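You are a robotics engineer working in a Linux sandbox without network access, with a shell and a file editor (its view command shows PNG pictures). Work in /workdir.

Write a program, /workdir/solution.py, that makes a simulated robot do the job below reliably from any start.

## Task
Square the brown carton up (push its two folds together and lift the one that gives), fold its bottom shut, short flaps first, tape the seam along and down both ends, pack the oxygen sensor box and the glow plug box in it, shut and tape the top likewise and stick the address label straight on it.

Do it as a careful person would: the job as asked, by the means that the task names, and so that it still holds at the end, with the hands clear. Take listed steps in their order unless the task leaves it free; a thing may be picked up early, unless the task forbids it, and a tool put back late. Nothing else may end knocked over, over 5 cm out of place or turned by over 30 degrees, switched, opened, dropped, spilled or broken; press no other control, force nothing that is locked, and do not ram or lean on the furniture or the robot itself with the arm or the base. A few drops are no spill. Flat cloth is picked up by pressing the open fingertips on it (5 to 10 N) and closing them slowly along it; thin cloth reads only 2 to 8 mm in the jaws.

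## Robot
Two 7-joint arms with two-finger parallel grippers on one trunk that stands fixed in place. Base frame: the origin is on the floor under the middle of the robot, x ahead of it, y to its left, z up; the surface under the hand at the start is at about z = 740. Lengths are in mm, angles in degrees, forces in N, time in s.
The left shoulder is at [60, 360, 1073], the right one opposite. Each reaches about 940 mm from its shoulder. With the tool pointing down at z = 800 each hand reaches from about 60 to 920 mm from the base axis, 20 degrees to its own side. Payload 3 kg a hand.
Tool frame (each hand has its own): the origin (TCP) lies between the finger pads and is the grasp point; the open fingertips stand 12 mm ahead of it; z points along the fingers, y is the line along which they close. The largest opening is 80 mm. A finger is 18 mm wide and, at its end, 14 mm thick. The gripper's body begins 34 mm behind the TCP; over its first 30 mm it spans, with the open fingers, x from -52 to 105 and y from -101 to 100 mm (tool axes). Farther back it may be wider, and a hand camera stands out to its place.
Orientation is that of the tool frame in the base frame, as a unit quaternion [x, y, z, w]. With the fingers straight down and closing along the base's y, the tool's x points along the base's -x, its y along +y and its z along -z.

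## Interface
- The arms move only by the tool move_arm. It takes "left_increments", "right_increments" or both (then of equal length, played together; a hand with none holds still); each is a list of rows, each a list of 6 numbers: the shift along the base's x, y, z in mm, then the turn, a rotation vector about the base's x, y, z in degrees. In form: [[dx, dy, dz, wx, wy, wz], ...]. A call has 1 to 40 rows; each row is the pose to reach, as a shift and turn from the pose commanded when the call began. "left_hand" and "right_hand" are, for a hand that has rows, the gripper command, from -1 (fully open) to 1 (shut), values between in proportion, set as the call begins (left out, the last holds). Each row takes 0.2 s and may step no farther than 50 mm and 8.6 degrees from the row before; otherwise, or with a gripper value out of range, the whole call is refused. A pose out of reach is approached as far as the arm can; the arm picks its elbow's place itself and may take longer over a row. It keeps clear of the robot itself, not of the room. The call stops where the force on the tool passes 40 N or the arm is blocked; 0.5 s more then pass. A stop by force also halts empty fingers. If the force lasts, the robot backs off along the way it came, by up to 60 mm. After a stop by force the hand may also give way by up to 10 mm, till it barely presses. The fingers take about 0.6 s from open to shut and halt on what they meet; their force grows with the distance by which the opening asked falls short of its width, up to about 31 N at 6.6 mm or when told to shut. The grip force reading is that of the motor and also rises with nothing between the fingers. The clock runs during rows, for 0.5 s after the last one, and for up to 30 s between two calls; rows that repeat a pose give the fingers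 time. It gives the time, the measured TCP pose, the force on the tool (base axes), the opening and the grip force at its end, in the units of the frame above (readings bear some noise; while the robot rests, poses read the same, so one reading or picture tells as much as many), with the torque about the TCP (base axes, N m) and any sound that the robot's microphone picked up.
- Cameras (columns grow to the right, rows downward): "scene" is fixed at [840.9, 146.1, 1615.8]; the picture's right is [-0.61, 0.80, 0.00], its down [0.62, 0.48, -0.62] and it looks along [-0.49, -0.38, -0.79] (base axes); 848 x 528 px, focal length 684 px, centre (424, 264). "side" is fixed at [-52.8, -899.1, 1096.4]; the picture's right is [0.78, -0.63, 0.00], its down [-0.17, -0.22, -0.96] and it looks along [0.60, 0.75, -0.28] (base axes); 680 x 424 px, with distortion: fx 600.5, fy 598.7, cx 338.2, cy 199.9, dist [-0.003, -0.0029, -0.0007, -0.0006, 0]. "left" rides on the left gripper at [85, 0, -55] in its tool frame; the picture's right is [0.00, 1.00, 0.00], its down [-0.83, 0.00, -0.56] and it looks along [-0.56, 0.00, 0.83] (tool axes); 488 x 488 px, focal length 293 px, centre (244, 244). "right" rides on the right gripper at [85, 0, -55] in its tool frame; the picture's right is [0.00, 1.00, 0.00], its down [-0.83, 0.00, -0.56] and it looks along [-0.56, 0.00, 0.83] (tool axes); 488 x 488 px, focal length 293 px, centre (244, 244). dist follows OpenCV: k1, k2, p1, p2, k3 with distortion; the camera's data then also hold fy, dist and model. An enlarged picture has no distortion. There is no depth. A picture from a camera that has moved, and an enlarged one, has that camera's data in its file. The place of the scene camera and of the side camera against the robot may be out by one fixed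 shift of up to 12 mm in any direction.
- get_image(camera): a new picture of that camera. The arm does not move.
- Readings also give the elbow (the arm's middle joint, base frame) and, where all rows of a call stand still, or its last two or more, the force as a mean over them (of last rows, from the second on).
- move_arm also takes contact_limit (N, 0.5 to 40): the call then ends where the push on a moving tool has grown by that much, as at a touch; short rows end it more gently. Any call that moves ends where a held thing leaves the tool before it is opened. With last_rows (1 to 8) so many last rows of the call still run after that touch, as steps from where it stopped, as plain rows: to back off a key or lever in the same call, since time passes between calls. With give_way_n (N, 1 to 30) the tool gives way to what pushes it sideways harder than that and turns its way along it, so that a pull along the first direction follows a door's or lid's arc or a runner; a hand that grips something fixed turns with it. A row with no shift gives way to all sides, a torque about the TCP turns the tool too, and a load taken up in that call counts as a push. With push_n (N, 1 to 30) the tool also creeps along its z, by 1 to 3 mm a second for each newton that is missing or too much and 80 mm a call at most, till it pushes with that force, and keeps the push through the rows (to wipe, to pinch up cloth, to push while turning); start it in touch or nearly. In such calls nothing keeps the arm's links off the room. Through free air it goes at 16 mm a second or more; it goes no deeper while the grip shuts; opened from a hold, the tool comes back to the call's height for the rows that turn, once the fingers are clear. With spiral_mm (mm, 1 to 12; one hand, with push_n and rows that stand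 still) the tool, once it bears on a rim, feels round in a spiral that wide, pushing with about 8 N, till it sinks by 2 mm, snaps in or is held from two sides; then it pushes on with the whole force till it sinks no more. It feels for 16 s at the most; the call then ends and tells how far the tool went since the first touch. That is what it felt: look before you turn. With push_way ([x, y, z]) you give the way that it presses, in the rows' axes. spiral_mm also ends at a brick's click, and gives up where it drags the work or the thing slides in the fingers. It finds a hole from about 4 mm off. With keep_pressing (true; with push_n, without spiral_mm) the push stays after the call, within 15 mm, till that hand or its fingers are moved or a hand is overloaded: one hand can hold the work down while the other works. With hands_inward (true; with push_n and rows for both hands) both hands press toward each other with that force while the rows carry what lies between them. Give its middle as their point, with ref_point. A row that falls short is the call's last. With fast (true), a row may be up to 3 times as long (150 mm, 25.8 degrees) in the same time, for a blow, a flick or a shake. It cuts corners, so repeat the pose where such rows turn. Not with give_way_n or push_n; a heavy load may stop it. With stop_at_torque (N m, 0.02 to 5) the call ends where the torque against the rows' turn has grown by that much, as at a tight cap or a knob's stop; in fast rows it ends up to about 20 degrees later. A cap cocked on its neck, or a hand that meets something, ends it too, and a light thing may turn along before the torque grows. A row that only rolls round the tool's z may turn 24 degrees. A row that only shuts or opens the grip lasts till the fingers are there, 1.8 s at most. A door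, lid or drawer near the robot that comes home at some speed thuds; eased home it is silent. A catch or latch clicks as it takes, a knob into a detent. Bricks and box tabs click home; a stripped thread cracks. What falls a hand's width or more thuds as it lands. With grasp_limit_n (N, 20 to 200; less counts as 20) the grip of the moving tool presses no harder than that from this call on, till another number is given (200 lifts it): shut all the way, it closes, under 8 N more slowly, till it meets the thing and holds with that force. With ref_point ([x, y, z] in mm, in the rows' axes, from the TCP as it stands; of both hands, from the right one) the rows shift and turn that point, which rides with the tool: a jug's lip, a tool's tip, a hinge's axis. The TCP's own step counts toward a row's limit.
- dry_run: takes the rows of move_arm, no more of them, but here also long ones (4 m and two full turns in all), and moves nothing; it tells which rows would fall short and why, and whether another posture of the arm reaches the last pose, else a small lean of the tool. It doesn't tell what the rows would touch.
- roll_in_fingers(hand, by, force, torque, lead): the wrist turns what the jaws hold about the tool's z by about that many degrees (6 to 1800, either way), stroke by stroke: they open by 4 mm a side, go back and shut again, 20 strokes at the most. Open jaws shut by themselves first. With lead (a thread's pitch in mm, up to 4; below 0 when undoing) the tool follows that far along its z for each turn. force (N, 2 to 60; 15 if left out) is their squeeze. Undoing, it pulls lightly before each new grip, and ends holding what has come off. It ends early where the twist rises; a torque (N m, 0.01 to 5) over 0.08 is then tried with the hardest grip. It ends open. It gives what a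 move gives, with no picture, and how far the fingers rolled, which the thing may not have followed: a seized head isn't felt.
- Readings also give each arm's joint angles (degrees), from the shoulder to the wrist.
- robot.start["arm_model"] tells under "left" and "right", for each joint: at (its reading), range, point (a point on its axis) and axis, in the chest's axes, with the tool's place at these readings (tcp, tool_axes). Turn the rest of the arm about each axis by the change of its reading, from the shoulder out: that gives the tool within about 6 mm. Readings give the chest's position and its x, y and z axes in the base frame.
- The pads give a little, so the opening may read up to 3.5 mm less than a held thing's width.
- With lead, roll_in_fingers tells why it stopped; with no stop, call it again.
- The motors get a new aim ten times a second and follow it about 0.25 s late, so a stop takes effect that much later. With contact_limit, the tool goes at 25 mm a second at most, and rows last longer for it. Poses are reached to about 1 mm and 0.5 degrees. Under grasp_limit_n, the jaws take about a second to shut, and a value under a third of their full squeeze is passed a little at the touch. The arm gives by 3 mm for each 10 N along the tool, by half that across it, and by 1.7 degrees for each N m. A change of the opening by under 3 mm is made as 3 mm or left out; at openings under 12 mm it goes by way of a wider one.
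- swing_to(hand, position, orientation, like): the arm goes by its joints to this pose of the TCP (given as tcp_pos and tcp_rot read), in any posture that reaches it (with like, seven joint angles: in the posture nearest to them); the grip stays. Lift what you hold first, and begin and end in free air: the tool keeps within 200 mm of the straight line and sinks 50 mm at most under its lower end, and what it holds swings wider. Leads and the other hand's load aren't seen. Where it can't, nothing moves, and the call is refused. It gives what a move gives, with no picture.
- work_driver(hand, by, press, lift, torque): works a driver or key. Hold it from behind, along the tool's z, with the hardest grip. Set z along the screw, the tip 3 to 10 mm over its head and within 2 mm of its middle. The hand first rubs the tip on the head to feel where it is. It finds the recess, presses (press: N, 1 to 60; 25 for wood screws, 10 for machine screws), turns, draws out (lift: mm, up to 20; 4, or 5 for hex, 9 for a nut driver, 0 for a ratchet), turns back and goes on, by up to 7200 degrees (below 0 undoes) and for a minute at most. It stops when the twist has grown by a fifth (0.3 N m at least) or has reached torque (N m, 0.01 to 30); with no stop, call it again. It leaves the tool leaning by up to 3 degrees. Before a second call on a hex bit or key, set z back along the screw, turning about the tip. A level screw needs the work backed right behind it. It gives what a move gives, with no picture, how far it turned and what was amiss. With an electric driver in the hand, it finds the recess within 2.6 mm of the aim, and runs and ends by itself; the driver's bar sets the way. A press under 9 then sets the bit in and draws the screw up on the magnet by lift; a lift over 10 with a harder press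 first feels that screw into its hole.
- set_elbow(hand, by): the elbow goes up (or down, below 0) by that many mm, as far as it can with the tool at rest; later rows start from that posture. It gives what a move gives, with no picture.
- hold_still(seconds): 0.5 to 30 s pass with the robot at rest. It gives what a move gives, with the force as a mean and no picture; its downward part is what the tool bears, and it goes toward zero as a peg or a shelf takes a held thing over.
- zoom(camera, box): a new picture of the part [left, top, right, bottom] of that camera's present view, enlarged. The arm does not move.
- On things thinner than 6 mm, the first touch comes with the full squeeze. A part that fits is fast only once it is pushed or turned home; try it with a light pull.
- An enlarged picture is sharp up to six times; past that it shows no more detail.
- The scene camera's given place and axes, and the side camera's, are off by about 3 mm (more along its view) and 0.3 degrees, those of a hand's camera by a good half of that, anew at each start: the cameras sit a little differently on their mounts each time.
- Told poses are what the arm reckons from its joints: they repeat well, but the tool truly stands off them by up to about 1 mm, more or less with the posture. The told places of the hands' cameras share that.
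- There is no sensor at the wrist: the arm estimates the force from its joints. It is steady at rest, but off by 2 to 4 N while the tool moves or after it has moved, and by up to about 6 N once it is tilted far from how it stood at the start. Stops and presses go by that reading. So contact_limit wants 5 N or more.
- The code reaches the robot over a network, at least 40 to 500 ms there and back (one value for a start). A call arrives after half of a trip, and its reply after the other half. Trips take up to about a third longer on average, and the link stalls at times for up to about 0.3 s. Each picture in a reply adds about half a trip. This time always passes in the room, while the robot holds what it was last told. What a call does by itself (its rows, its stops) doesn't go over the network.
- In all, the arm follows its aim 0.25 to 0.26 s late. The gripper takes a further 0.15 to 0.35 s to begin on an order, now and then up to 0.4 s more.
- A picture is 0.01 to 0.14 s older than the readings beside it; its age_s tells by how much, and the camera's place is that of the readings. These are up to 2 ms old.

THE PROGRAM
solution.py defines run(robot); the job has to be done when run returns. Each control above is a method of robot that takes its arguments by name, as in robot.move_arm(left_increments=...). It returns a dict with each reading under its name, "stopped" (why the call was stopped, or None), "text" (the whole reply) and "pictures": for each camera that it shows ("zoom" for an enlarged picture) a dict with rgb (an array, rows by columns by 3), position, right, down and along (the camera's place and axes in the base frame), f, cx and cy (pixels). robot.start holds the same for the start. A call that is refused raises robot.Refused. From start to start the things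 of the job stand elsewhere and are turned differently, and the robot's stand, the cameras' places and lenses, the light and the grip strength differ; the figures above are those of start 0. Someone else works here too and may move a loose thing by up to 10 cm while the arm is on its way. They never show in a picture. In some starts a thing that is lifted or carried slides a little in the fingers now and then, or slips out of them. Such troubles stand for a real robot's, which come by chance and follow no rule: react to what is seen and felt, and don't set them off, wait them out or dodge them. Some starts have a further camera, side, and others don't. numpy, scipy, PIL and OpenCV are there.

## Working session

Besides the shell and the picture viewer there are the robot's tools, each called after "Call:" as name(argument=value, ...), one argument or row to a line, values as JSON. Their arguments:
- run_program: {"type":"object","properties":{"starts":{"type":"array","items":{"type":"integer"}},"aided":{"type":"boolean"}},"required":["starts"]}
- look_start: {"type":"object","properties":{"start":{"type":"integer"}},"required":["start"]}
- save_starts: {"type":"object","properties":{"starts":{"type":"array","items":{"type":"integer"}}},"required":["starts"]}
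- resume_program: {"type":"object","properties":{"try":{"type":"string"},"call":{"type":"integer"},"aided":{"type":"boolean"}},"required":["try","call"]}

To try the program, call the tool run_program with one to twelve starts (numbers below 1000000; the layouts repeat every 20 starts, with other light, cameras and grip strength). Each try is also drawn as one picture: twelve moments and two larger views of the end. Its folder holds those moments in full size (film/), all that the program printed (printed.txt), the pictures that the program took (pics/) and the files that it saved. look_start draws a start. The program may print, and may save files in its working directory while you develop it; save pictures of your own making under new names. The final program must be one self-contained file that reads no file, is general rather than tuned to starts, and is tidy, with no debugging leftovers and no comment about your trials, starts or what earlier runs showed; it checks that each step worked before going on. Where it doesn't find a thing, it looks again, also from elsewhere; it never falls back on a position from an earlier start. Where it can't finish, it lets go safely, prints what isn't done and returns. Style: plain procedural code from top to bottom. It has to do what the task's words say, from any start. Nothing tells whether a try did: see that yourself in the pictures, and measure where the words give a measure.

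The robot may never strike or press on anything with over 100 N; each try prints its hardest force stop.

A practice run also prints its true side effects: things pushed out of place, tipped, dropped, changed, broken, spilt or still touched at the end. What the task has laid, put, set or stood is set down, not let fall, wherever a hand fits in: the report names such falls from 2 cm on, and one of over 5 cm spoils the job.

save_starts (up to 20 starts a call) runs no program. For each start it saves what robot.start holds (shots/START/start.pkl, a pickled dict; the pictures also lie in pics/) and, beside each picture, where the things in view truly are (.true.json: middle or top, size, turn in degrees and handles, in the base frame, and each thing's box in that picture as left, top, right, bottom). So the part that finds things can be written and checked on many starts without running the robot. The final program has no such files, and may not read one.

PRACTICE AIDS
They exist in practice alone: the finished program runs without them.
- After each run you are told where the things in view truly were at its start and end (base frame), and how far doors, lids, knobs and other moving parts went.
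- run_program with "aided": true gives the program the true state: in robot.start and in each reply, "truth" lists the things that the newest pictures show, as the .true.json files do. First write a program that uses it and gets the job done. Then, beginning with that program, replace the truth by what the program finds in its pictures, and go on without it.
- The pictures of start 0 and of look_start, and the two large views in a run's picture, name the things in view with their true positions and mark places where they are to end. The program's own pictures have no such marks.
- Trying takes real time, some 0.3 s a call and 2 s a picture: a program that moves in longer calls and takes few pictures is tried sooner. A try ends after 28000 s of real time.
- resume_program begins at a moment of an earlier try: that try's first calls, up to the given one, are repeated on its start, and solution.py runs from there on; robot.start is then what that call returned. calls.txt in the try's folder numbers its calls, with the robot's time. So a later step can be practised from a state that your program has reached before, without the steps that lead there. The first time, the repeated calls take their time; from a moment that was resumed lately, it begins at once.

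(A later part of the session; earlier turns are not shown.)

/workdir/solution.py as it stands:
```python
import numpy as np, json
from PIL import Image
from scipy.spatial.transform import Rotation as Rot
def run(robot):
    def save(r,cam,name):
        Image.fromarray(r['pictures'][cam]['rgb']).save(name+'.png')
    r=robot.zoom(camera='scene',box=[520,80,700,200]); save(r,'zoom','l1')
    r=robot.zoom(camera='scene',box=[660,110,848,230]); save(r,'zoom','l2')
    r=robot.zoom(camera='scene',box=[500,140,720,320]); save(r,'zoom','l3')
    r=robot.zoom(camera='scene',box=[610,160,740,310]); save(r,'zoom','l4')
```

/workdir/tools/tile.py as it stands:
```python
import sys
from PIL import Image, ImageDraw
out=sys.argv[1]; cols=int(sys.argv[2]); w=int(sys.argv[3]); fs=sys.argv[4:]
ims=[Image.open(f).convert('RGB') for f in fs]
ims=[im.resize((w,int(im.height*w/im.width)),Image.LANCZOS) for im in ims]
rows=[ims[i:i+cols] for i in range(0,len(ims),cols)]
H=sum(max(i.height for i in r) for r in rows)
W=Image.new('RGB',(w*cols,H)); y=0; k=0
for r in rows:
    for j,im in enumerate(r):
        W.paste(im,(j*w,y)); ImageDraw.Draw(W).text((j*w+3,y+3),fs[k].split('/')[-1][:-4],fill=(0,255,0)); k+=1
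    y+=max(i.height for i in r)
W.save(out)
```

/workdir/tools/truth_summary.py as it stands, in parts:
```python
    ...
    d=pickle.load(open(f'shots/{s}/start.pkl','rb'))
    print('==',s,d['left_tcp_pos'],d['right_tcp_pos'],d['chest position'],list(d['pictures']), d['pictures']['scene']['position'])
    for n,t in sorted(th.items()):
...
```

View /workdir/out/t.png

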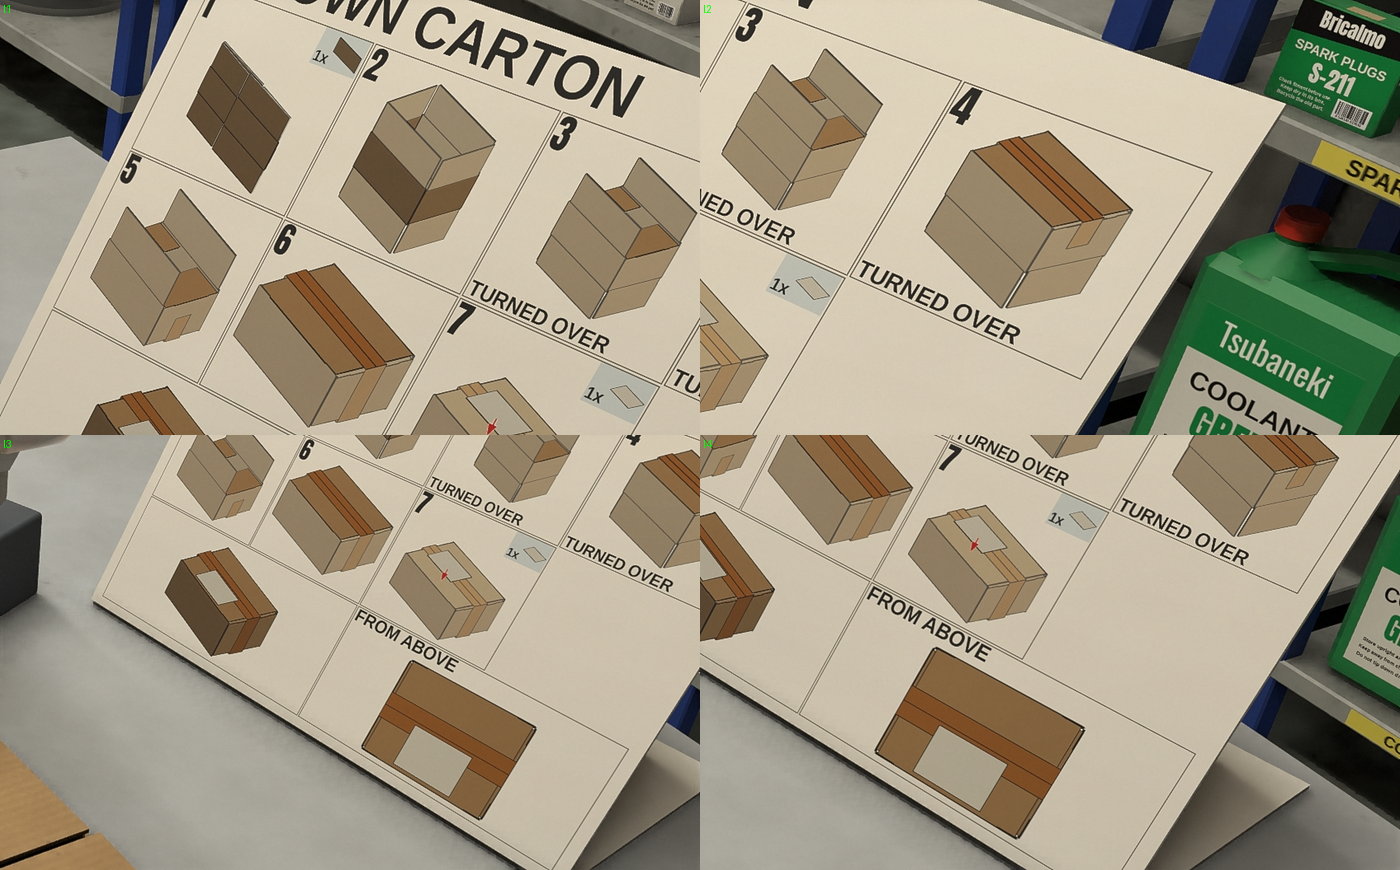

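```bash
cd /workdir; mkdir -p dev; cat > dev/lib.py <<'E'
import json
import numpy as np
from PIL import Image
from scipy.spatial.transform import Rotation as Rot

np.set_printoptions(precision=1, suppress=True, linewidth=160)
HANDS = ('left', 'right')
X, Y, Z = np.eye(3)
S = {}


def V(*a):
    return np.array(a, float)


def unit(v):
    v = np.asarray(v, float)
    return v / np.linalg.norm(v)


def rot(axis, deg):
    return Rot.from_rotvec(unit(axis) * np.radians(deg)).as_matrix()


def frame(z, x):
    """Tool axes with the fingers along z and the camera side toward x."""
    z = unit(z)
    x = unit(x - np.dot(x, z) * z)
    return np.column_stack([x, np.cross(z, x), z])


def turn_between(A, B):
    return np.degrees(Rot.from_matrix(B @ A.T).as_rotvec())


def measured(hand):
    r = S['last']
    return V(*r[hand + '_tcp_pos']), Rot.from_quat(r[hand + '_tcp_rot']).as_matrix()


def force(hand):
    return V(*S['last'][hand + '_force'])


def begin(robot):
    S['robot'] = robot
    S['last'] = robot.start
    S['n'] = 0
    if 'left_tcp_pos' not in robot.start:
        S['last'] = robot.hold_still(seconds=0.5)
    for h in HANDS:
        S[h] = measured(h)


def move(left=None, right=None, step=35.0, turn=7.0, grip=None, **kw):
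    """Go through lists of poses (position, axes); both lists have one length."""
    paths = {h: ([w] if isinstance(w, tuple) else list(w)) for h, w in (('left', left), ('right', right)) if w is not None}
    fine = {h: [] for h in paths}
    prev = {h: S[h] for h in paths}
    for i in range(len(next(iter(paths.values())))):
        n = 1
        for h in paths:
            p, R = paths[h][i]
            n = max(n, np.linalg.norm(p - prev[h][0]) / step, np.linalg.norm(turn_between(prev[h][1], R)) / turn)
        n = int(np.ceil(n))
        for h in paths:
            (p0, R0), (p, R) = prev[h], paths[h][i]
            w = np.radians(turn_between(R0, R))
            fine[h] += [(p0 + (p - p0) * k / n, Rot.from_rotvec(w * k / n).as_matrix() @ R0) for k in range(1, n + 1)]
            prev[h] = (p, R)
    total = len(next(iter(fine.values())))
    i = 0
    while i < total:
        j = min(total, i + 40)
        for k in range(i + 1, j):
            if any(np.linalg.norm(turn_between(S[h][1], fine[h][k][1])) > 170 for h in fine):
                j = k
                break
        args = dict(kw)
        for h in fine:
            p0, R0 = S[h]
            args[h + '_increments'] = [[round(float(v), 3) for v in (*(p - p0), *turn_between(R0, R))] for p, R in fine[h][i:j]]
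            if grip and h in grip:
                args[h + '_hand'] = float(np.clip(1 - grip[h] / 40.0, -1, 1))
        r = S['last'] = S['robot'].move_arm(**args)
        for h in fine:
            S[h] = fine[h][j - 1]
            if r['stopped'] or 'push_n' in kw or 'give_way_n' in kw:
                S[h] = measured(h)
            elif np.linalg.norm(measured(h)[0] - S[h][0]) > 8:
                print('  short', h, measured(h)[0], S[h][0], extra(r))
        if r['stopped']:
            print('  stopped:', r['stopped'])
            return r
        i = j
    return r


def go(hand, *poses, opening=None, **kw):
    return move(**{hand: list(poses)}, grip=None if opening is None else {hand: opening}, **kw)


def shift(hand, d, **kw):
    return go(hand, (S[hand][0] + V(*d), S[hand][1]), **kw)


def jaws(hand, opening, **kw):
    return go(hand, S[hand], opening=opening, **kw)


def swing(hand, pose, like=None):
    kw = {} if like is None else {'like': [float(v) for v in like]}
    r = S['last'] = S['robot'].swing_to(hand=hand, position=[float(v) for v in pose[0]], orientation=[float(v) for v in Rot.from_matrix(pose[1]).as_quat()], **kw)
    S[hand] = measured(hand) if r['stopped'] else pose
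    if r['stopped']:
        print('  swing stopped', r['stopped'])
    return r


def extra(r):
    skip = ('t:', 'left_', 'right_', 'chest', 'left joints allow', 'right joints allow')
    return [l for l in r['text'].split('\n') if not l.startswith(skip)]


def snap(cam, name=None, at=None, size=None):
    robot = S['robot']
    if at is None:
        r = robot.get_image(camera=cam)
        pic = r['pictures'][cam]
    else:
        c = camera_now(cam)
        d = V(*at) - c['position']
        zc = d @ c['along']
        u, v = c['cx'] + c['f'] * (d @ c['right']) / zc, c['cy'] + c['f'] * (d @ c['down']) / zc
        h = c['f'] * size / 2 / zc
        W, H = c['W'], c['H']
        box = [max(0, u - h * W / H), max(0, v - h), min(W, u + h * W / H), min(H, v + h)]
        r = robot.zoom(camera=cam, box=[int(b) for b in box])
        pic = r['pictures']['zoom']
    if 'truth' in r:
        S['truth'] = r['truth']
    if name:
        S['n'] += 1
        Image.fromarray(pic['rgb']).save('v%02d_%s.png' % (S['n'], name))
        json.dump({k: np.asarray(v).tolist() for k, v in pic.items() if k != 'rgb'}, open('v%02d_%s.json' % (S['n'], name), 'w'))
    return pic


def camera_now(cam):
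    if cam in HANDS:
        p, R = measured(cam)
        return dict(position=p + R @ V(85, 0, -55), right=R @ Y, down=R @ V(-0.8267, 0, -0.5626), along=R @ V(-0.5626, 0, 0.8267), f=292.7, cx=244, cy=244, W=488, H=488)
    if cam not in S:
        pic = S['robot'].start.get('pictures', {}).get(cam) or S['robot'].get_image(camera=cam)['pictures'][cam]
        S[cam] = dict(pic, W=pic['rgb'].shape[1], H=pic['rgb'].shape[0])
    return S[cam]


def view_pose(target, along, down, dist):
    """The tool pose whose camera looks at target along a direction."""
    a = unit(along)
    d = unit(down - np.dot(down, a) * a)
    C = np.column_stack([np.cross(d, a), d, a])
    T = np.column_stack([Y, V(-0.8267, 0, -0.5626), V(-0.5626, 0, 0.8267)])
    R = Rot.from_matrix(C @ T.T).as_matrix()
    return V(*target) - a * dist - R @ V(85, 0, -55), R


def truth(name=None):
    t = {x['name']: x for x in (S['last'].get('truth') or S.get('truth') or [])}
    return t if name is None else t.get(name)


def report(tag, hands=HANDS):
    r = S['last']
    s = '%s t=%.0f' % (tag, r['t'])
    for h in hands:
        s += ' | %s p%s F%s o%.1f' % (h[0], V(*r[h + '_tcp_pos']).round(0), force(h), r[h + '_opening'])
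    e = extra(r)
    print(s, e if e else '')


def carton_state():
    t = truth()
    s = ''
    if 'brown carton' in t:
        c = t['brown carton']
        s += 'c%s yaw%s tilt%s ' % (c['centre'], c['yaw'], c['tilt'])
    for n, x in sorted(t.items()):
        if 'now' in x:
            s += '%s=%.0f ' % (''.join(w[0] for w in n.split()[2:]), x['now'])
    print('   ', s)


DOWN = frame(-Z, -X)
E
cat > tools/mk.sh <<'E'
#!/bin/bash
cd /workdir; cat dev/lib.py "$@" > solution.py; python3 -m py_compile solution.py
E
chmod +x tools/mk.sh
cat > dev/e1.py <<'E'
def run(robot):
    begin(robot)
    g=V(384,-636,769); u=rot(Z,10)@X; v=np.cross(Z,u)
    nose=g+u*125-v*20
    go('right',view_pose(g+V(0,0,29),-Z,X,330)); report('a',['right'])
    snap('right','whole')
    go('right',view_pose(nose+V(0,0,29),-Z,X,200)); report('a',['right'])
    snap('right','nose',at=nose,size=130)
    go('right',view_pose(nose,V(0,-1,-1),X,230)); report('a',['right'])
    snap('right','nose_l',at=nose,size=150)
    go('right',view_pose(nose,V(0,0,-1),X,300)); report('a',['right'])
    go('right',view_pose(nose,V(0,1,-1.1),X,260)); report('a',['right'])
    snap('right','nose_r',at=nose,size=150)
    go('right',view_pose(g,V(0,1,-1.1),X,330)); report('a',['right'])
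    snap('right','whole_r')
    go('right',view_pose(g-u*80,V(0,0,-1),X,220)); report('a',['right'])
    snap('right','handle')
E
tools/mk.sh dev/e1.py
```

```text
(no output)
```

Call:
run_program(
  starts=[0],
)

```text
start 0: the program ran to its end; ended at 15 s after 13 calls; force stops 0; side effects: none; picture: runs/004_start0/film.png
truly, at the start (base frame, mm): brown carton middle [370.0, -215.0, 742.0], turned -90.0 degrees; oxygen sensor box middle [353.0, -21.0, 760.0], turned 133.0 degrees; brown carton inside top [325.0, -215.0, 828.0], turned -90.0 degrees; glow plug box middle [326.0, 179.0, 757.0], turned -155.0 degrees; address label middle [485.0, 40.0, 815.0], turned -90.0 degrees; brown carton back top flap middle [464.0, -385.0, 752.0], turned to 0.0 degrees (shut 90.0, open 0.0); brown carton right top flap middle [460.0, -420.0, 745.0], turned to -0.0 degrees (shut 90.0, open 0.0); label feeder middle [511.0, 40.0, 777.0], turned -90.0 degrees; brown carton back wall middle [370.0, -385.0, 752.0], turned to 178.0 degrees (shut 90.0, open 0.0); brown carton right wall middle [370.0, -420.0, 745.0], turned to 2.0 degrees (shut 90.0, open 0.0); red tape gun middle [384.0, -636.0, 769.0], turned 10.0 degrees; leaflet middle [769.0, -300.0, 873.0], turned -90.0 degrees; brown carton front top flap middle [464.0, -215.0, 742.0], turned to 0.0 degrees (shut 90.0, open 0.0); brown carton back bottom flap middle [276.0, -385.0, 752.0], turned to 0.0 degrees (shut 90.0, open 0.0); brown carton right bottom flap middle [280.0, -420.0, 745.0], turned to -0.0 degrees (shut 90.0, open 0.0); brown carton left top flap middle [460.0, -180.0, 749.0], turned to 0.0 degrees (shut 90.0, open 0.0)
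truly, at the end (base frame, mm): brown carton middle [370.0, -215.0, 742.0], turned -90.0 degrees; oxygen sensor box middle [353.0, -21.0, 760.0], turned 133.0 degrees; brown carton inside top [325.0, -215.0, 828.0], turned -90.0 degrees; glow plug box middle [326.0, 179.0, 757.0], turned -155.0 degrees; address label middle [485.0, 40.0, 815.0], turned -90.0 degrees; red tape gun middle [384.0, -636.0, 769.0], turned 10.0 degrees; brown carton right wall middle [370.0, -420.0, 745.0], turned to 2.0 degrees (shut 90.0, open 0.0); brown carton right bottom flap middle [280.0, -420.0, 745.0], turned to -0.0 degrees (shut 90.0, open 0.0); brown carton right top flap middle [460.0, -420.0, 745.0], turned to -0.0 degrees (shut 90.0, open 0.0); brown carton back wall middle [370.0, -385.0, 752.0], turned to 178.0 degrees (shut 90.0, open 0.0); label feeder middle [511.0, 40.0, 777.0], turned -90.0 degrees; brown carton back bottom flap middle [276.0, -385.0, 752.0], turned to 0.0 degrees (shut 90.0, open 0.0); brown carton back top flap middle [464.0, -385.0, 752.0], turned to 0.0 degrees (shut 90.0, open 0.0); brown carton left wall middle [370.0, -180.0, 749.0], turned to 2.0 degrees (shut 90.0, open 0.0); brown carton left top flap middle [460.0, -180.0, 749.0], turned to 0.0 degrees (shut 90.0, open 0.0); brown carton left bottom flap middle [280.0, -180.0, 749.0], turned to 0.0 degrees (shut 90.0, open 0.0)
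truly, parts that move: brown carton back top flap turns from 90 (shut) to 0 (open) degrees: 0 at the start, 0 to 0 on the way, 0 at the end; brown carton right top flap turns from 90 (shut) to 0 (open) degrees: -0 at the start, -0 to -0 on the way, -0 at the end; brown carton back wall turns from 90 (shut) to 0 (open) degrees: 178 at the start, 178 to 178 on the way, 178 at the end; brown carton right wall turns from 90 (shut) to 0 (open) degrees: 2 at the start, 2 to 2 on the way, 2 at the end; brown carton front top flap turns from 90 (shut) to 0 (open) degrees: 0 at the start, 0 to 0 on the way, 0 at the end; brown carton back bottom flap turns from 90 (shut) to 0 (open) degrees: 0 at the start, 0 to 0 on the way, 0 at the end; brown carton right bottom flap turns from 90 (shut) to 0 (open) degrees: -0 at the start, -0 to -0 on the way, -0 at the end; brown carton left top flap turns from 90 (shut) to 0 (open) degrees: 0 at the start, 0 to 0 on the way, 0 at the end
a t=2 | r p[ 423. -637. 1036.] F[-0.9  0.7 -1.2] o79.9 
a t=4 | r p[ 550. -634.  905.] F[-0.4  0.  -1.8] o79.9 
a t=6 | r p[ 550. -537.  866.] F[-0.1 -0.7 -1.3] o79.9 
a t=9 | r p[ 549. -634.  976.] F[-0.7  1.  -1.6] o79.9 
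  short right [ 549.4 -736.6  899.9] [ 549.9 -746.1  892.4] ['right hand out of reach, approached as far as the arm can: row 7 (row 7: the arm is stretched; short by 13.0 mm and 4.0 degrees)']
a t=11 | r p[ 549. -737.  900.] F[-1.9  0.4 -2.5] o79.9 ['right hand out of reach, approached as far as the arm can: row 7 (row 7: the arm is stretched; short by 13.0 mm and 4.0 degrees)']
  short right [ 422.4 -785.3  951.2] [ 423.3 -795.2  944.1] []
a t=13 | r p[ 422. -785.  951.] F[-1.2 -0.8 -2.6] o79.9 
  short right [ 343.8 -639.7  902.9] [ 344.5 -649.9  895.7] []
a t=15 | r p[ 344. -640.  903.] F[-0.7  0.5 -1.2] o79.9
```

```bash
cd /workdir; python3 - <<'E'
s=open('dev/lib.py').read()
s=s.replace("""            elif np.linalg.norm(measured(h)[0] - S[h][0]) > 8:
                print('  short', h, measured(h)[0], S[h][0], extra(r))
""","""            elif any(l.startswith(h + ' hand') for l in extra(r)):
                print('  short', h, measured(h)[0], S[h][0], extra(r))
                S[h] = measured(h)
""")
open('dev/lib.py','w').write(s)
E
python3 tools/tile.py out/t.png 3 488 runs/004_start0/v*.png
```

```text
(no output)
```

View /workdir/out/t.png

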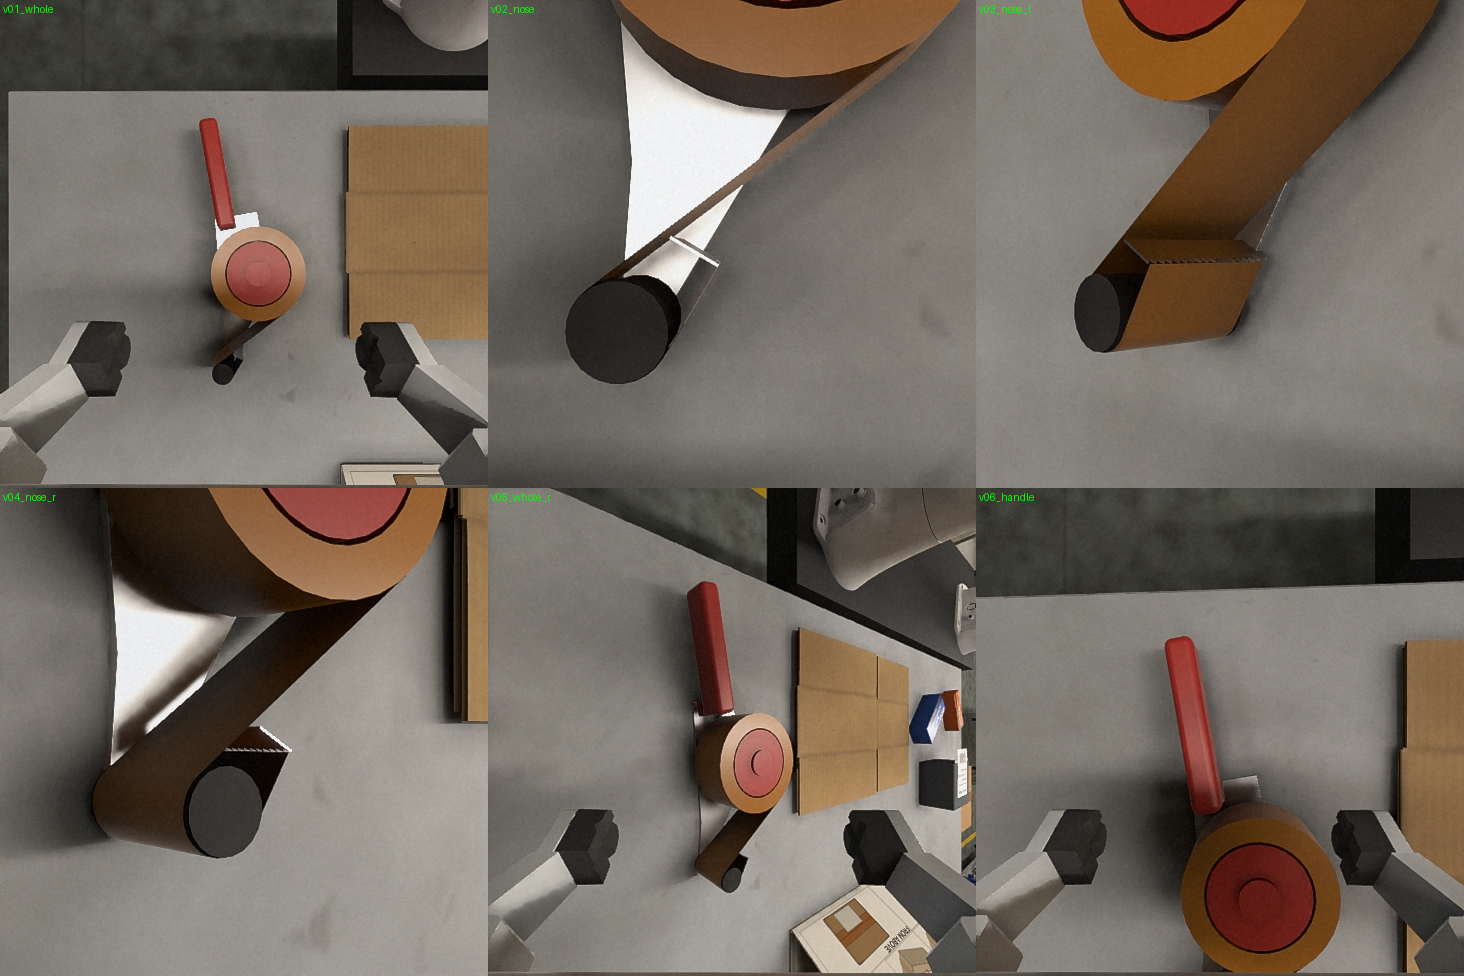

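```bash
cd /workdir; cat > tools/rect.py <<'E'
import json, numpy as np, cv2
from PIL import Image
def load(p):
    c={k:(np.array(v) if isinstance(v,list) else v) for k,v in json.load(open(p+'.json')).items()}
    c['rgb']=np.array(Image.open(p+'.png').convert('RGB')); return c
def proj(c,P):
    d=np.asarray(P,float)-c['position']; z=d@c['along']
    return np.stack([c['cx']+c['f']*(d@c['right'])/z, c['cy']+c.get('fy',c['f'])*(d@c['down'])/z],-1)
def back(c,uv,z):
    d=c['along']+c['right']*(uv[0]-c['cx'])/c['f']+c['down']*(uv[1]-c['cy'])/c.get('fy',c['f'])
    return c['position']+d*(z-c['position'][2])/d[2]
def rectify(c,o,a,b,ra,rb,s,grid=10):
    A,B=np.meshgrid(np.arange(ra[0],ra[1],1/s),np.arange(rb[1],rb[0],-1/s))
    P=np.asarray(o,float)+A[...,None]*a+B[...,None]*b
    uv=proj(c,P).astype(np.float32)-0.5
    im=cv2.remap(c['rgb'],uv[...,0],uv[...,1],cv2.INTER_CUBIC)
    if grid:
        ov=im.copy()
        for x in range(int(np.ceil(ra[0]/grid))*grid,int(ra[1]),grid):
            cv2.line(ov,(int((x-ra[0])*s),0),(int((x-ra[0])*s),9999),(0,255,255) if x%(5*grid) else (0,255,0),1)
            if x%(2*grid)==0: cv2.putText(im,str(x),(int((x-ra[0])*s)+2,12),0,0.4,(255,255,0)); cv2.putText(ov,str(x),(int((x-ra[0])*s)+2,12),0,0.4,(255,255,0))
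        for y in range(int(np.ceil(rb[0]/grid))*grid,int(rb[1]),grid):
            cv2.line(ov,(0,int((rb[1]-y)*s)),(9999,int((rb[1]-y)*s)),(0,255,255) if y%(5*grid) else (0,255,0),1)
            if y%(2*grid)==0: cv2.putText(im,str(y),(2,int((rb[1]-y)*s)-2),0,0.4,(255,255,0)); cv2.putText(ov,str(y),(2,int((rb[1]-y)*s)-2),0,0.4,(255,255,0))
        im=cv2.addWeighted(im,0.7,ov,0.3,0)
    return im
E
python3 - <<'E'
import sys; sys.path.insert(0,'tools')
from rect import *
np.set_printoptions(precision=1,suppress=True)
a=np.radians(10); u=np.array([np.cos(a),np.sin(a),0]); v=np.array([-np.sin(a),np.cos(a),0])
c=load('runs/004_start0/v01_whole')
i1=rectify(c,[384,-636,794],u,v,(-170,170),(-80,80),4)
c=load('runs/004_start0/v02_nose')
i2=rectify(c,[384,-636,794],u,v,(70,170),(-85,-5),6.8)
c=load('runs/004_start0/v06_handle')
i3=rectify(c,[384,-636,784],u,v,(-170,0),(-70,66),4)
Image.fromarray(np.vstack([i1,np.hstack([i2[:544,:680],i3[:544,:680]])])).save('out/t.png')
E
```

```text
(no output)
```

View /workdir/out/t.png

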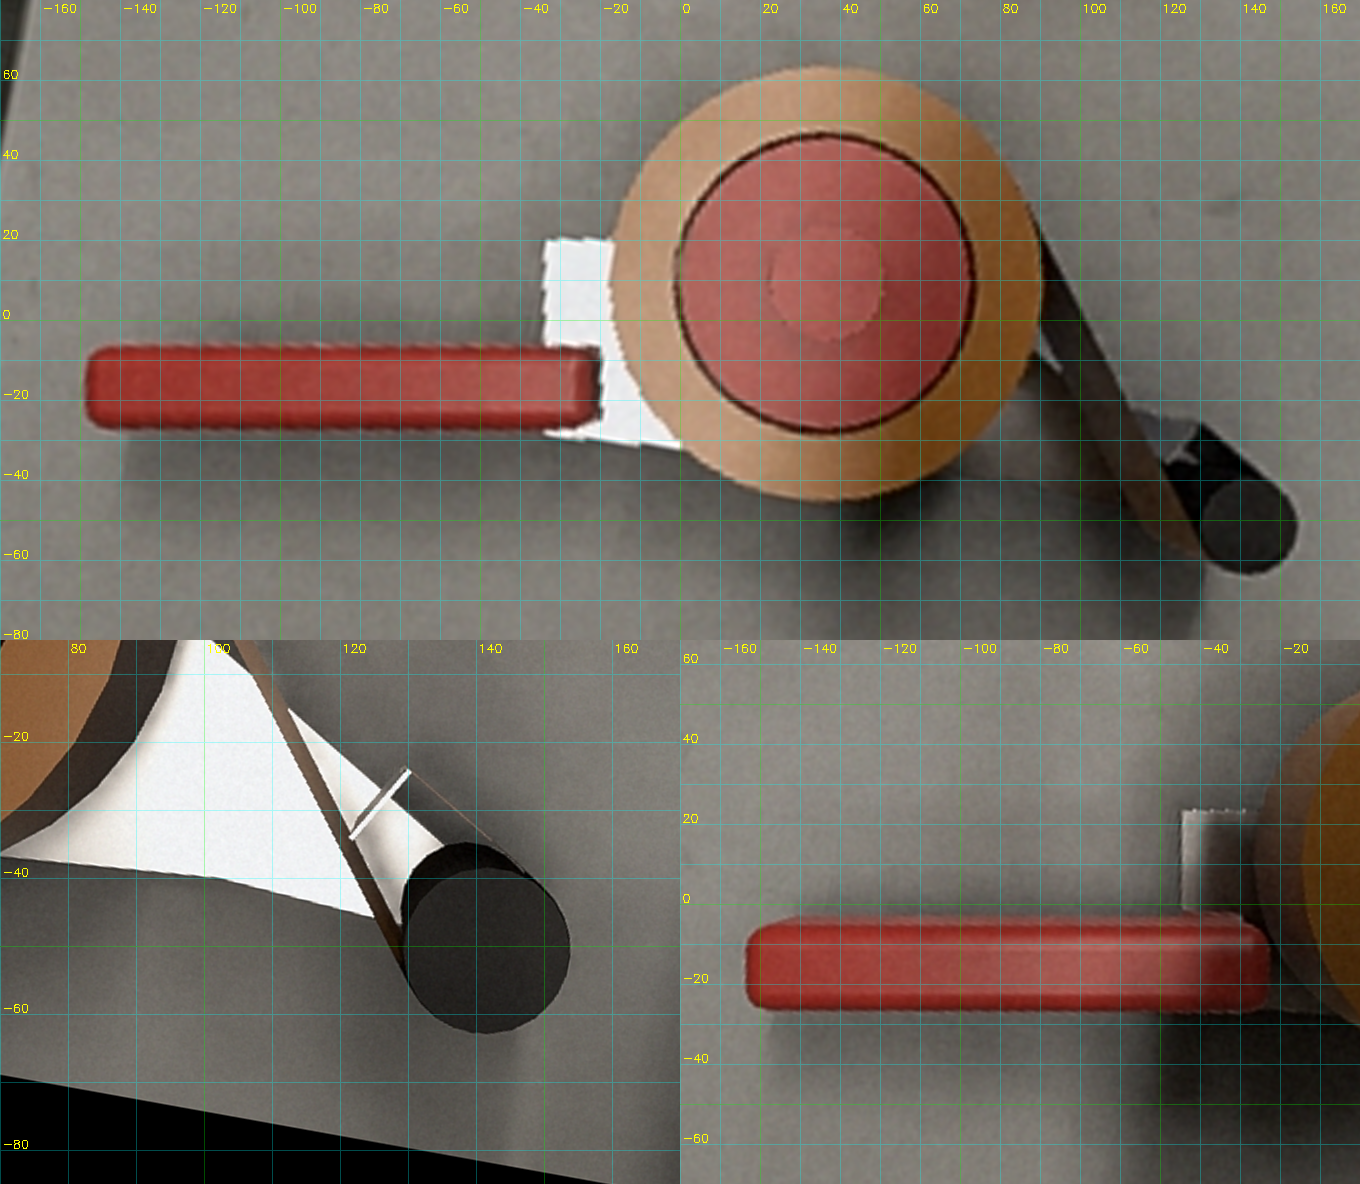

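```bash
cd /workdir
cat > dev/e2.py <<'E'
def tip_pose(tip, R):
    return tip - R @ V(0,0,12), R
def run(robot):
    begin(robot)
    c=V(370,-165,740)
    yl=-45; yr=-455; hinge=V(370,-285,743)
    RL=frame(rot(X,-18)@-Z, Y); RR=frame(-Z,-Y)
    print(RL[:,2])
    pl=V(370,yl+9+10,745); pr=V(370,yr-9-10,742.5)
    move(left=tip_pose(pl+V(0,0,150),RL),right=tip_pose(pr+V(0,0,150),RR),grip={'left':40,'right':40}); report('above')
    move(left=tip_pose(pl,RL),right=tip_pose(pr,RR),step=15); report('down')
    snap('scene','down',at=(370,-250,800),size=450)
    shift('left',(0,-9,0),step=3); report('l')
    shift('right',(0,20,0),contact_limit=8); report('r'); carton_state()
    p0=S['right'][0]+V(0,0,-12)
    def fold(a): return hinge+rot(X,-a)@V(0,-171,0)
    off=p0-fold(2)
    print(off)
    for a0,a1 in ((2,10),(10,25),(25,45),(45,65)):
        path=[tip_pose(fold(a)+off+V(0,0,0),RR) for a in np.linspace(a0,a1,9)[1:]]
        go('right',*path); report('a%d'%a1); carton_state()
        snap('scene','a%d'%a1,at=(370,-250,800),size=450);carton_state()
    shift('right',(0,-150,30),step=8)
    snap('scene','rel',at=(370,-250,800),size=450);carton_state()
    robot.hold_still(seconds=10)
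    snap('scene','rel',at=(370,-250,800),size=450);carton_state()
E
tools/mk.sh dev/e2.py
```

```text
(no output)
```

Call:
run_program(
  starts=[4],
  aided=true,
)

```text
start 4: the program ran to its end; ended at 40 s after 17 calls; force stops 1, the hardest at 46 N; side effects: none; picture: runs/005_start4/film.png
truly, at the start (base frame, mm): brown carton middle [370.0, -165.0, 742.0], turned -90.0 degrees; oxygen sensor box middle [310.0, 40.0, 760.0], turned -2.0 degrees; brown carton inside top [325.0, -165.0, 828.0], turned -90.0 degrees; glow plug box middle [283.0, 150.0, 757.0], turned -118.0 degrees; address label middle [485.0, 90.0, 815.0], turned -90.0 degrees; brown carton back top flap middle [464.0, -335.0, 752.0], turned to 0.0 degrees (shut 90.0, open 0.0); leaflet middle [769.0, -250.0, 873.0], turned -90.0 degrees; brown carton back wall middle [370.0, -335.0, 752.0], turned to 178.0 degrees (shut 90.0, open 0.0); red tape gun middle [384.0, -586.0, 769.0], turned 10.0 degrees; brown carton front top flap middle [464.0, -165.0, 742.0], turned to 0.0 degrees (shut 90.0, open 0.0); label feeder middle [511.0, 90.0, 777.0], turned -90.0 degrees; brown carton left top flap middle [460.0, -130.0, 749.0], turned to 0.0 degrees (shut 90.0, open 0.0); brown carton back bottom flap middle [276.0, -335.0, 752.0], turned to 0.0 degrees (shut 90.0, open 0.0); brown carton left wall middle [370.0, -130.0, 749.0], turned to 2.0 degrees (shut 90.0, open 0.0); brown carton front bottom flap middle [276.0, -165.0, 742.0], turned to 0.0 degrees (shut 90.0, open 0.0)
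truly, at the end (base frame, mm): brown carton middle [372.0, -126.0, 742.0], turned -90.0 degrees; oxygen sensor box middle [310.0, 40.0, 760.0], turned -2.0 degrees; brown carton inside top [327.0, -126.0, 829.0], turned -90.0 degrees; glow plug box middle [283.0, 150.0, 757.0], turned -118.0 degrees; address label middle [485.0, 90.0, 815.0], turned -90.0 degrees; brown carton left wall middle [372.0, -91.0, 749.0], turned to 2.0 degrees (shut 90.0, open 0.0); brown carton left top flap middle [462.0, -92.0, 748.0], turned to 0.2 degrees (shut 90.0, open 0.0); brown carton left bottom flap middle [282.0, -90.0, 748.0], turned to 0.2 degrees (shut 90.0, open 0.0); brown carton front top flap middle [466.0, -127.0, 742.0], turned to 0.0 degrees (shut 90.0, open 0.0); brown carton front bottom flap middle [278.0, -125.0, 742.0], turned to -0.0 degrees (shut 90.0, open 0.0); label feeder middle [511.0, 90.0, 777.0], turned -90.0 degrees; red tape gun middle [384.0, -586.0, 769.0], turned 10.0 degrees; brown carton right wall middle [370.0, -331.0, 745.0], turned to 2.0 degrees (shut 90.0, open 0.0); brown carton right top flap middle [460.0, -332.0, 745.0], turned to -0.1 degrees (shut 90.0, open 0.0); brown carton right bottom flap middle [280.0, -330.0, 745.0], turned to -0.1 degrees (shut 90.0, open 0.0); brown carton back wall middle [371.0, -296.0, 752.0], turned to 178.0 degrees (shut 90.0, open 0.0)
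truly, parts that move: brown carton back top flap turns from 90 (shut) to 0 (open) degrees: 0 at the start, 0 to 0.4 on the way, 0.4 at the end; brown carton back wall turns from 90 (shut) to 0 (open) degrees: 178 at the start, 178 to 178 on the way, 178 at the end; brown carton front top flap turns from 90 (shut) to 0 (open) degrees: 0 at the start, 0 to 0 on the way, 0 at the end; brown carton left top flap turns from 90 (shut) to 0 (open) degrees: 0 at the start, 0 to 0.2 on the way, 0.2 at the end; brown carton back bottom flap turns from 90 (shut) to 0 (open) degrees: 0 at the start, 0 to 0.5 on the way, 0.5 at the end; brown carton left wall turns from 90 (shut) to 0 (open) degrees: 2 at the start, 2 to 2 on the way, 2 at the end; brown carton front bottom flap turns from 90 (shut) to 0 (open) degrees: 0 at the start, 0 to 0 on the way, -0 at the end; brown carton left bottom flap turns from 90 (shut) to 0 (open) degrees: 0 at the start, 0 to 0.2 on the way, 0.2 at the end
[ 0.  -0.3 -1. ]
above t=4 | l p[370. -22. 907.] F[ 0.6  0.  -0.3] o39.9 | r p[ 370. -474.  904.] F[-1.2  0.   0.9] o39.9 
down t=6 | l p[370. -23. 757.] F[-1.1  0.1  0.7] o39.9 | r p[ 370. -473.  755.] F[-1.8 -0.5  2. ] o39.9 
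l t=9 | l p[370. -31. 757.] F[-1.7  0.7  1.5] o39.9 | r p[ 370. -474.  754.] F[-1.4 -0.5  2.2] o39.9 
r t=10 | l p[370. -30. 757.] F[-2.   3.8  4.3] o39.9 | r p[ 370. -456.  755.] F[-2.3 -6.5  2.9] o39.9 
    c[371.0, -157.0, 742.0] yaw-90.0 tilt0 bbf=0 btf=0 bw=178 fbf=0 ftf=0 lbf=0 ltf=0 lw=2 
[ 0.   1.9 -6.5]
a10 t=13 | l p[371. -30. 758.] F[-1.6  6.7  5.5] o39.9 | r p[ 370. -453.  778.] F[-2.6 -7.4 -0.6] o39.9 
    c[371.0, -155.0, 748.0] yaw-90.0 tilt3 bbf=0 btf=0 bw=178 fbf=0 ftf=0 lbf=0 ltf=0 lw=2 
    c[371.0, -155.0, 748.0] yaw-90.0 tilt3 bbf=0 btf=0 bw=178 fbf=0 ftf=0 lbf=0 ltf=0 lw=2 
a25 t=16 | l p[371. -28. 759.] F[-1.5 11.5  8.4] o39.9 | r p[ 371. -442.  821.] F[ -1.1 -17.    1.6] o39.9 
    c[371.0, -148.0, 761.0] yaw-90.0 tilt9 bbf=0 btf=0 bw=178 fbf=0 ftf=0 lbf=0 ltf=0 lw=2 
    c[371.0, -148.0, 761.0] yaw-90.0 tilt9 bbf=0 btf=0 bw=178 fbf=0 ftf=0 lbf=0 ltf=0 lw=2 
  stopped: stopped in row 8 (right hand): the force on the tool passed its limit at 46 N (the readings are from after the stop); the commanded pose is now the measured one
a45 t=19 | l p[373. -22. 762.] F[-0.8 -0.7  1.8] o39.9 | r p[ 372. -414.  873.] F[-1.9  1.1  1. ] o39.9 ['stops so far: 1, the hardest at 46 N', 'stopped in row 8 (right hand): the force on the tool passed its limit at 46 N (the readings are from after the stop); the commanded pose is now the measured one']
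    c[372.0, -126.0, 742.0] yaw-90.0 tilt0 bbf=0 btf=0 bw=178 fbf=-0 ftf=0 lbf=0 ltf=0 lw=2 
    c[372.0, -126.0, 742.0] yaw-90.0 tilt0 bbf=0 btf=0 bw=178 fbf=-0 ftf=0 lbf=0 ltf=0 lw=2 
a65 t=22 | l p[373. -21. 763.] F[-0.5 -0.8  1.7] o39.9 | r p[ 370. -356.  904.] F[-2.1 -0.8  0.9] o39.9 ['stops so far: 1, the hardest at 46 N']
    c[372.0, -126.0, 742.0] yaw-90.0 tilt0 bbf=0 btf=0 bw=178 fbf=-0 ftf=0 lbf=0 ltf=0 lw=2 
    c[372.0, -126.0, 742.0] yaw-90.0 tilt0 bbf=0 btf=0 bw=178 fbf=-0 ftf=0 lbf=0 ltf=0 lw=2 
    c[372.0, -126.0, 742.0] yaw-90.0 tilt0 bbf=0 btf=0 bw=178 fbf=-0 ftf=0 lbf=0 ltf=0 lw=2 
    c[372.0, -126.0, 742.0] yaw-90.0 tilt0 bbf=0 btf=0 bw=178 fbf=-0 ftf=0 lbf=0 ltf=0 lw=2
```

```bash
cd /workdir; cat > dev/e2.py <<'E'
def tip_pose(tip, R):
    return tip - R @ V(0,0,12), R
def ang():
    t=truth()
    for n in ('brown carton left wall','brown carton right wall'):
        if n in t: return t[n]['now']
    return 180-t['brown carton back wall']['now']
def line(tag):
    c=truth('brown carton') or {}
    print(tag,'Fl',force('left'),'Fr',force('right'),'pr',measured('right')[0],'a',ang(),c.get('centre'),c.get('tilt'))
def run(robot):
    begin(robot)
    first=True
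    for tl,tr,zl,zr,lift in ((0,0,742,742,0),(18,-15,745,745,0),(18,0,745,750,1),(0,0,742,742,1)):
        c=V(*truth('brown carton')['centre'])
        yl=c[1]+120; yr=c[1]-290
        RL=frame(rot(X,-tl)@-Z, Y); RR=frame(rot(X,tr)@-Z,-Y)
        pl=V(370,yl+9+8,zl); pr=V(370,yr-9-8,zr)
        move(left=tip_pose(pl+V(0,0,60),RL),right=tip_pose(pr+V(0,0,60),RR),grip={'left':40,'right':40})
        move(left=tip_pose(pl,RL),right=tip_pose(pr,RR),step=15)
        if first: snap('scene','down',at=(370,-250,800),size=450)
        first=False
        shift('left',(0,-8,0),step=3)
        shift('right',(0,20,0),contact_limit=6)
        print('trial',tl,tr,zl,zr)
        for k in range(14):
            shift('right',(0,1.5,0)); line(k)
            if force('right')[1]<-27 or ang()>15: break
        if lift:
            for k in range(6):
                shift('right',(0,0.3,3)); line('up')
                if force('right')[1]<-35 or ang()>15: break
        snap('side','push',at=(370,yr,760),size=150)
        if ang()>4: break
        shift('right',(0,-15,0),step=3); shift('left',(0,10,0))
        move(left=(S['left'][0]+60*Z,RL),right=(S['right'][0]+60*Z,RR))
E
tools/mk.sh dev/e2.py
```

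```text
(no output)
```

Call:
run_program(
  starts=[4],
  aided=true,
)

```text
start 4: the program ran to its end; ended at 114 s after 95 calls; force stops 1, the hardest at 84 N; side effects: order carton is still touched; order carton right is still touched; order carton back is still touched; order carton left is still touched; picture: runs/006_start4/film.png
truly, at the start (base frame, mm): brown carton middle [370.0, -165.0, 742.0], turned -90.0 degrees; oxygen sensor box middle [310.0, 40.0, 760.0], turned -2.0 degrees; brown carton inside top [325.0, -165.0, 828.0], turned -90.0 degrees; glow plug box middle [283.0, 150.0, 757.0], turned -118.0 degrees; address label middle [485.0, 90.0, 815.0], turned -90.0 degrees; brown carton back top flap middle [464.0, -335.0, 752.0], turned to 0.0 degrees (shut 90.0, open 0.0); leaflet middle [769.0, -250.0, 873.0], turned -90.0 degrees; brown carton back wall middle [370.0, -335.0, 752.0], turned to 178.0 degrees (shut 90.0, open 0.0); red tape gun middle [384.0, -586.0, 769.0], turned 10.0 degrees; brown carton front top flap middle [464.0, -165.0, 742.0], turned to 0.0 degrees (shut 90.0, open 0.0); label feeder middle [511.0, 90.0, 777.0], turned -90.0 degrees; brown carton left top flap middle [460.0, -130.0, 749.0], turned to 0.0 degrees (shut 90.0, open 0.0); brown carton back bottom flap middle [276.0, -335.0, 752.0], turned to 0.0 degrees (shut 90.0, open 0.0); brown carton left wall middle [370.0, -130.0, 749.0], turned to 2.0 degrees (shut 90.0, open 0.0); brown carton front bottom flap middle [276.0, -165.0, 742.0], turned to 0.0 degrees (shut 90.0, open 0.0)
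truly, at the end (base frame, mm): brown carton middle [369.0, -123.0, 742.0], turned -90.0 degrees; oxygen sensor box middle [310.0, 42.0, 760.0], turned -1.0 degrees; brown carton inside top [325.0, -123.0, 828.0], turned -90.0 degrees; glow plug box middle [283.0, 150.0, 757.0], turned -118.0 degrees; address label middle [485.0, 90.0, 815.0], turned -90.0 degrees; brown carton left wall middle [369.0, -87.0, 757.0], turned to 8.0 degrees (shut 90.0, open 0.0); brown carton right wall middle [370.0, -327.0, 754.0], turned to 8.0 degrees (shut 90.0, open 0.0); brown carton left top flap middle [459.0, -86.0, 757.0], turned to 0.0 degrees (shut 90.0, open 0.0); brown carton back wall middle [370.0, -291.0, 769.0], turned to 172.0 degrees (shut 90.0, open 0.0); brown carton right top flap middle [460.0, -327.0, 754.0], turned to -0.0 degrees (shut 90.0, open 0.0); brown carton right bottom flap middle [280.0, -327.0, 754.0], turned to -0.0 degrees (shut 90.0, open 0.0); brown carton left bottom flap middle [279.0, -87.0, 757.0], turned to 0.0 degrees (shut 90.0, open 0.0); brown carton front top flap middle [463.0, -123.0, 742.0], turned to 0.0 degrees (shut 90.0, open 0.0); brown carton back top flap middle [464.0, -291.0, 769.0], turned to 0.0 degrees (shut 90.0, open 0.0); brown carton back bottom flap middle [276.0, -291.0, 769.0], turned to 0.0 degrees (shut 90.0, open 0.0); brown carton front bottom flap middle [275.0, -123.0, 742.0], turned to 0.0 degrees (shut 90.0, open 0.0)
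truly, parts that move: brown carton back top flap turns from 90 (shut) to 0 (open) degrees: 0 at the start, 0 to 0 on the way, 0 at the end; brown carton back wall turns from 90 (shut) to 0 (open) degrees: 178 at the start, 171.9 to 178 on the way, 172 at the end; brown carton front top flap turns from 90 (shut) to 0 (open) degrees: 0 at the start, 0 to 0 on the way, 0 at the end; brown carton left top flap turns from 90 (shut) to 0 (open) degrees: 0 at the start, 0 to 0 on the way, 0 at the end; brown carton back bottom flap turns from 90 (shut) to 0 (open) degrees: 0 at the start, 0 to 0 on the way, 0 at the end; brown carton left wall turns from 90 (shut) to 0 (open) degrees: 2 at the start, 2 to 8.2 on the way, 8 at the end; brown carton front bottom flap turns from 90 (shut) to 0 (open) degrees: 0 at the start, 0 to 0 on the way, 0 at the end; brown carton left bottom flap turns from 90 (shut) to 0 (open) degrees: 0 at the start, 0 to 0 on the way, 0 at the end
2.  0.7] Fr [-0.6  0.8  1.9] pr [ 369.7 -401.   784.9] a 2.0 [371.0, -136.0, 742.0] 0
up Fl [0.9 1.8 0.9] Fr [-1.1  0.9  1.9] pr [ 369.7 -401.   788.2] a 2.0 [371.0, -136.0, 742.0] 0
up Fl [1.2 1.8 0.7] Fr [0.  1.7 0.9] pr [ 369.1 -400.4  791.5] a 2.0 [371.0, -136.0, 742.0] 0
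up Fl [1.  1.7 0.7] Fr [-0.8  1.7  0.5] pr [ 368.8 -400.2  794.1] a 2.0 [371.0, -136.0, 742.0] 0
  stopped: stopped in row 1 (right hand): the force on the tool changed by as much as was asked; the commanded pose now lies on the row's line, as far along as the tool got
trial 0 0 742 742
0 Fl [-0.2  1.9  0.9] Fr [-2.7 -3.   1.1] pr [ 370.1 -431.8  754.9] a 2.0 [371.0, -133.0, 742.0] 0
1 Fl [0.1 3.  1.1] Fr [-2.7 -4.3  0.9] pr [ 370.2 -431.6  754.9] a 2.0 [371.0, -133.0, 742.0] 0
2 Fl [-0.2  5.3  2.4] Fr [-3.1 -6.1  1.7] pr [ 370.3 -430.7  754.9] a 2.0 [371.0, -132.0, 742.0] 0
3 Fl [-0.1  7.6  2. ] Fr [ -2.8 -10.2   0.9] pr [ 370.6 -429.7  755. ] a 2.0 [371.0, -131.0, 742.0] 0
4 Fl [-0.4  9.2  2.2] Fr [ -2.7 -11.9   0.8] pr [ 370.7 -429.1  755.4] a 2.0 [371.0, -130.0, 742.0] 0
5 Fl [ 0.1 11.4  2.4] Fr [ -2.4 -13.5   2.5] pr [ 370.3 -428.2  754.8] a 2.0 [371.0, -130.0, 742.0] 0
6 Fl [ 0.7 13.3  2.8] Fr [ -2.9 -15.6   1.7] pr [ 370.5 -427.5  755.2] a 2.0 [371.0, -129.0, 742.0] 0
7 Fl [ 0.7 18.3  4.4] Fr [ -1.8 -18.6   2.9] pr [ 370.6 -426.2  755.1] a 2.0 [370.0, -127.0, 742.0] 0
8 Fl [ 0.8 19.6  3.9] Fr [ -2.2 -19.    1.5] pr [ 370.3 -425.2  755.5] a 2.1 [370.0, -127.0, 742.0] 0
9 Fl [ 0.6 21.7  4.4] Fr [ -2.1 -21.1   2.9] pr [ 370.5 -424.4  755.3] a 2.0 [369.0, -126.0, 742.0] 0
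10 Fl [ 0.8 24.3  5. ] Fr [ -2.6 -24.5   3.7] pr [ 370.6 -423.5  755.1] a 2.0 [369.0, -125.0, 742.0] 0
11 Fl [ 0.4 25.7  6.1] Fr [ -2.5 -26.8   4. ] pr [ 370.6 -423.   755.2] a 2.0 [369.0, -124.0, 742.0] 0
12 Fl [ 0.6 28.2  7.2] Fr [ -2.4 -29.6   4. ] pr [ 370.3 -421.9  755. ] a 2.0 [369.0, -123.0, 742.0] 0
up Fl [ 0.6 28.4  7.1] Fr [ -2.2 -28.3   0.8] pr [ 370.3 -421.6  757.7] a 2.9 [369.0, -123.0, 742.0] 0
up Fl [ 0.4 29.1  7.9] Fr [ -3.2 -28.1   1.2] pr [ 370.3 -421.4  760.7] a 3.9 [369.0, -123.0, 742.0] 0
up Fl [ 0.8 29.9  7.5] Fr [ -2.4 -30.6   1.1] pr [ 369.6 -421.   764.1] a 5.0 [369.0, -123.0, 742.0] 0
up Fl [ 1.2 29.3  6.7] Fr [ -2.  -27.1   1.5] pr [ 369.8 -420.5  766.9] a 5.9 [369.0, -123.0, 742.0] 0
up Fl [ 1.3 29.4  6.7] Fr [ -2.1 -28.3   2.5] pr [ 369.8 -420.3  769.8] a 7.0 [369.0, -123.0, 742.0] 0
up Fl [ 0.3 29.5  7.3] Fr [ -2.5 -27.8   2.6] pr [ 370.4 -419.9  773.5] a 8.2 [369.0, -123.0, 742.0] 0
```

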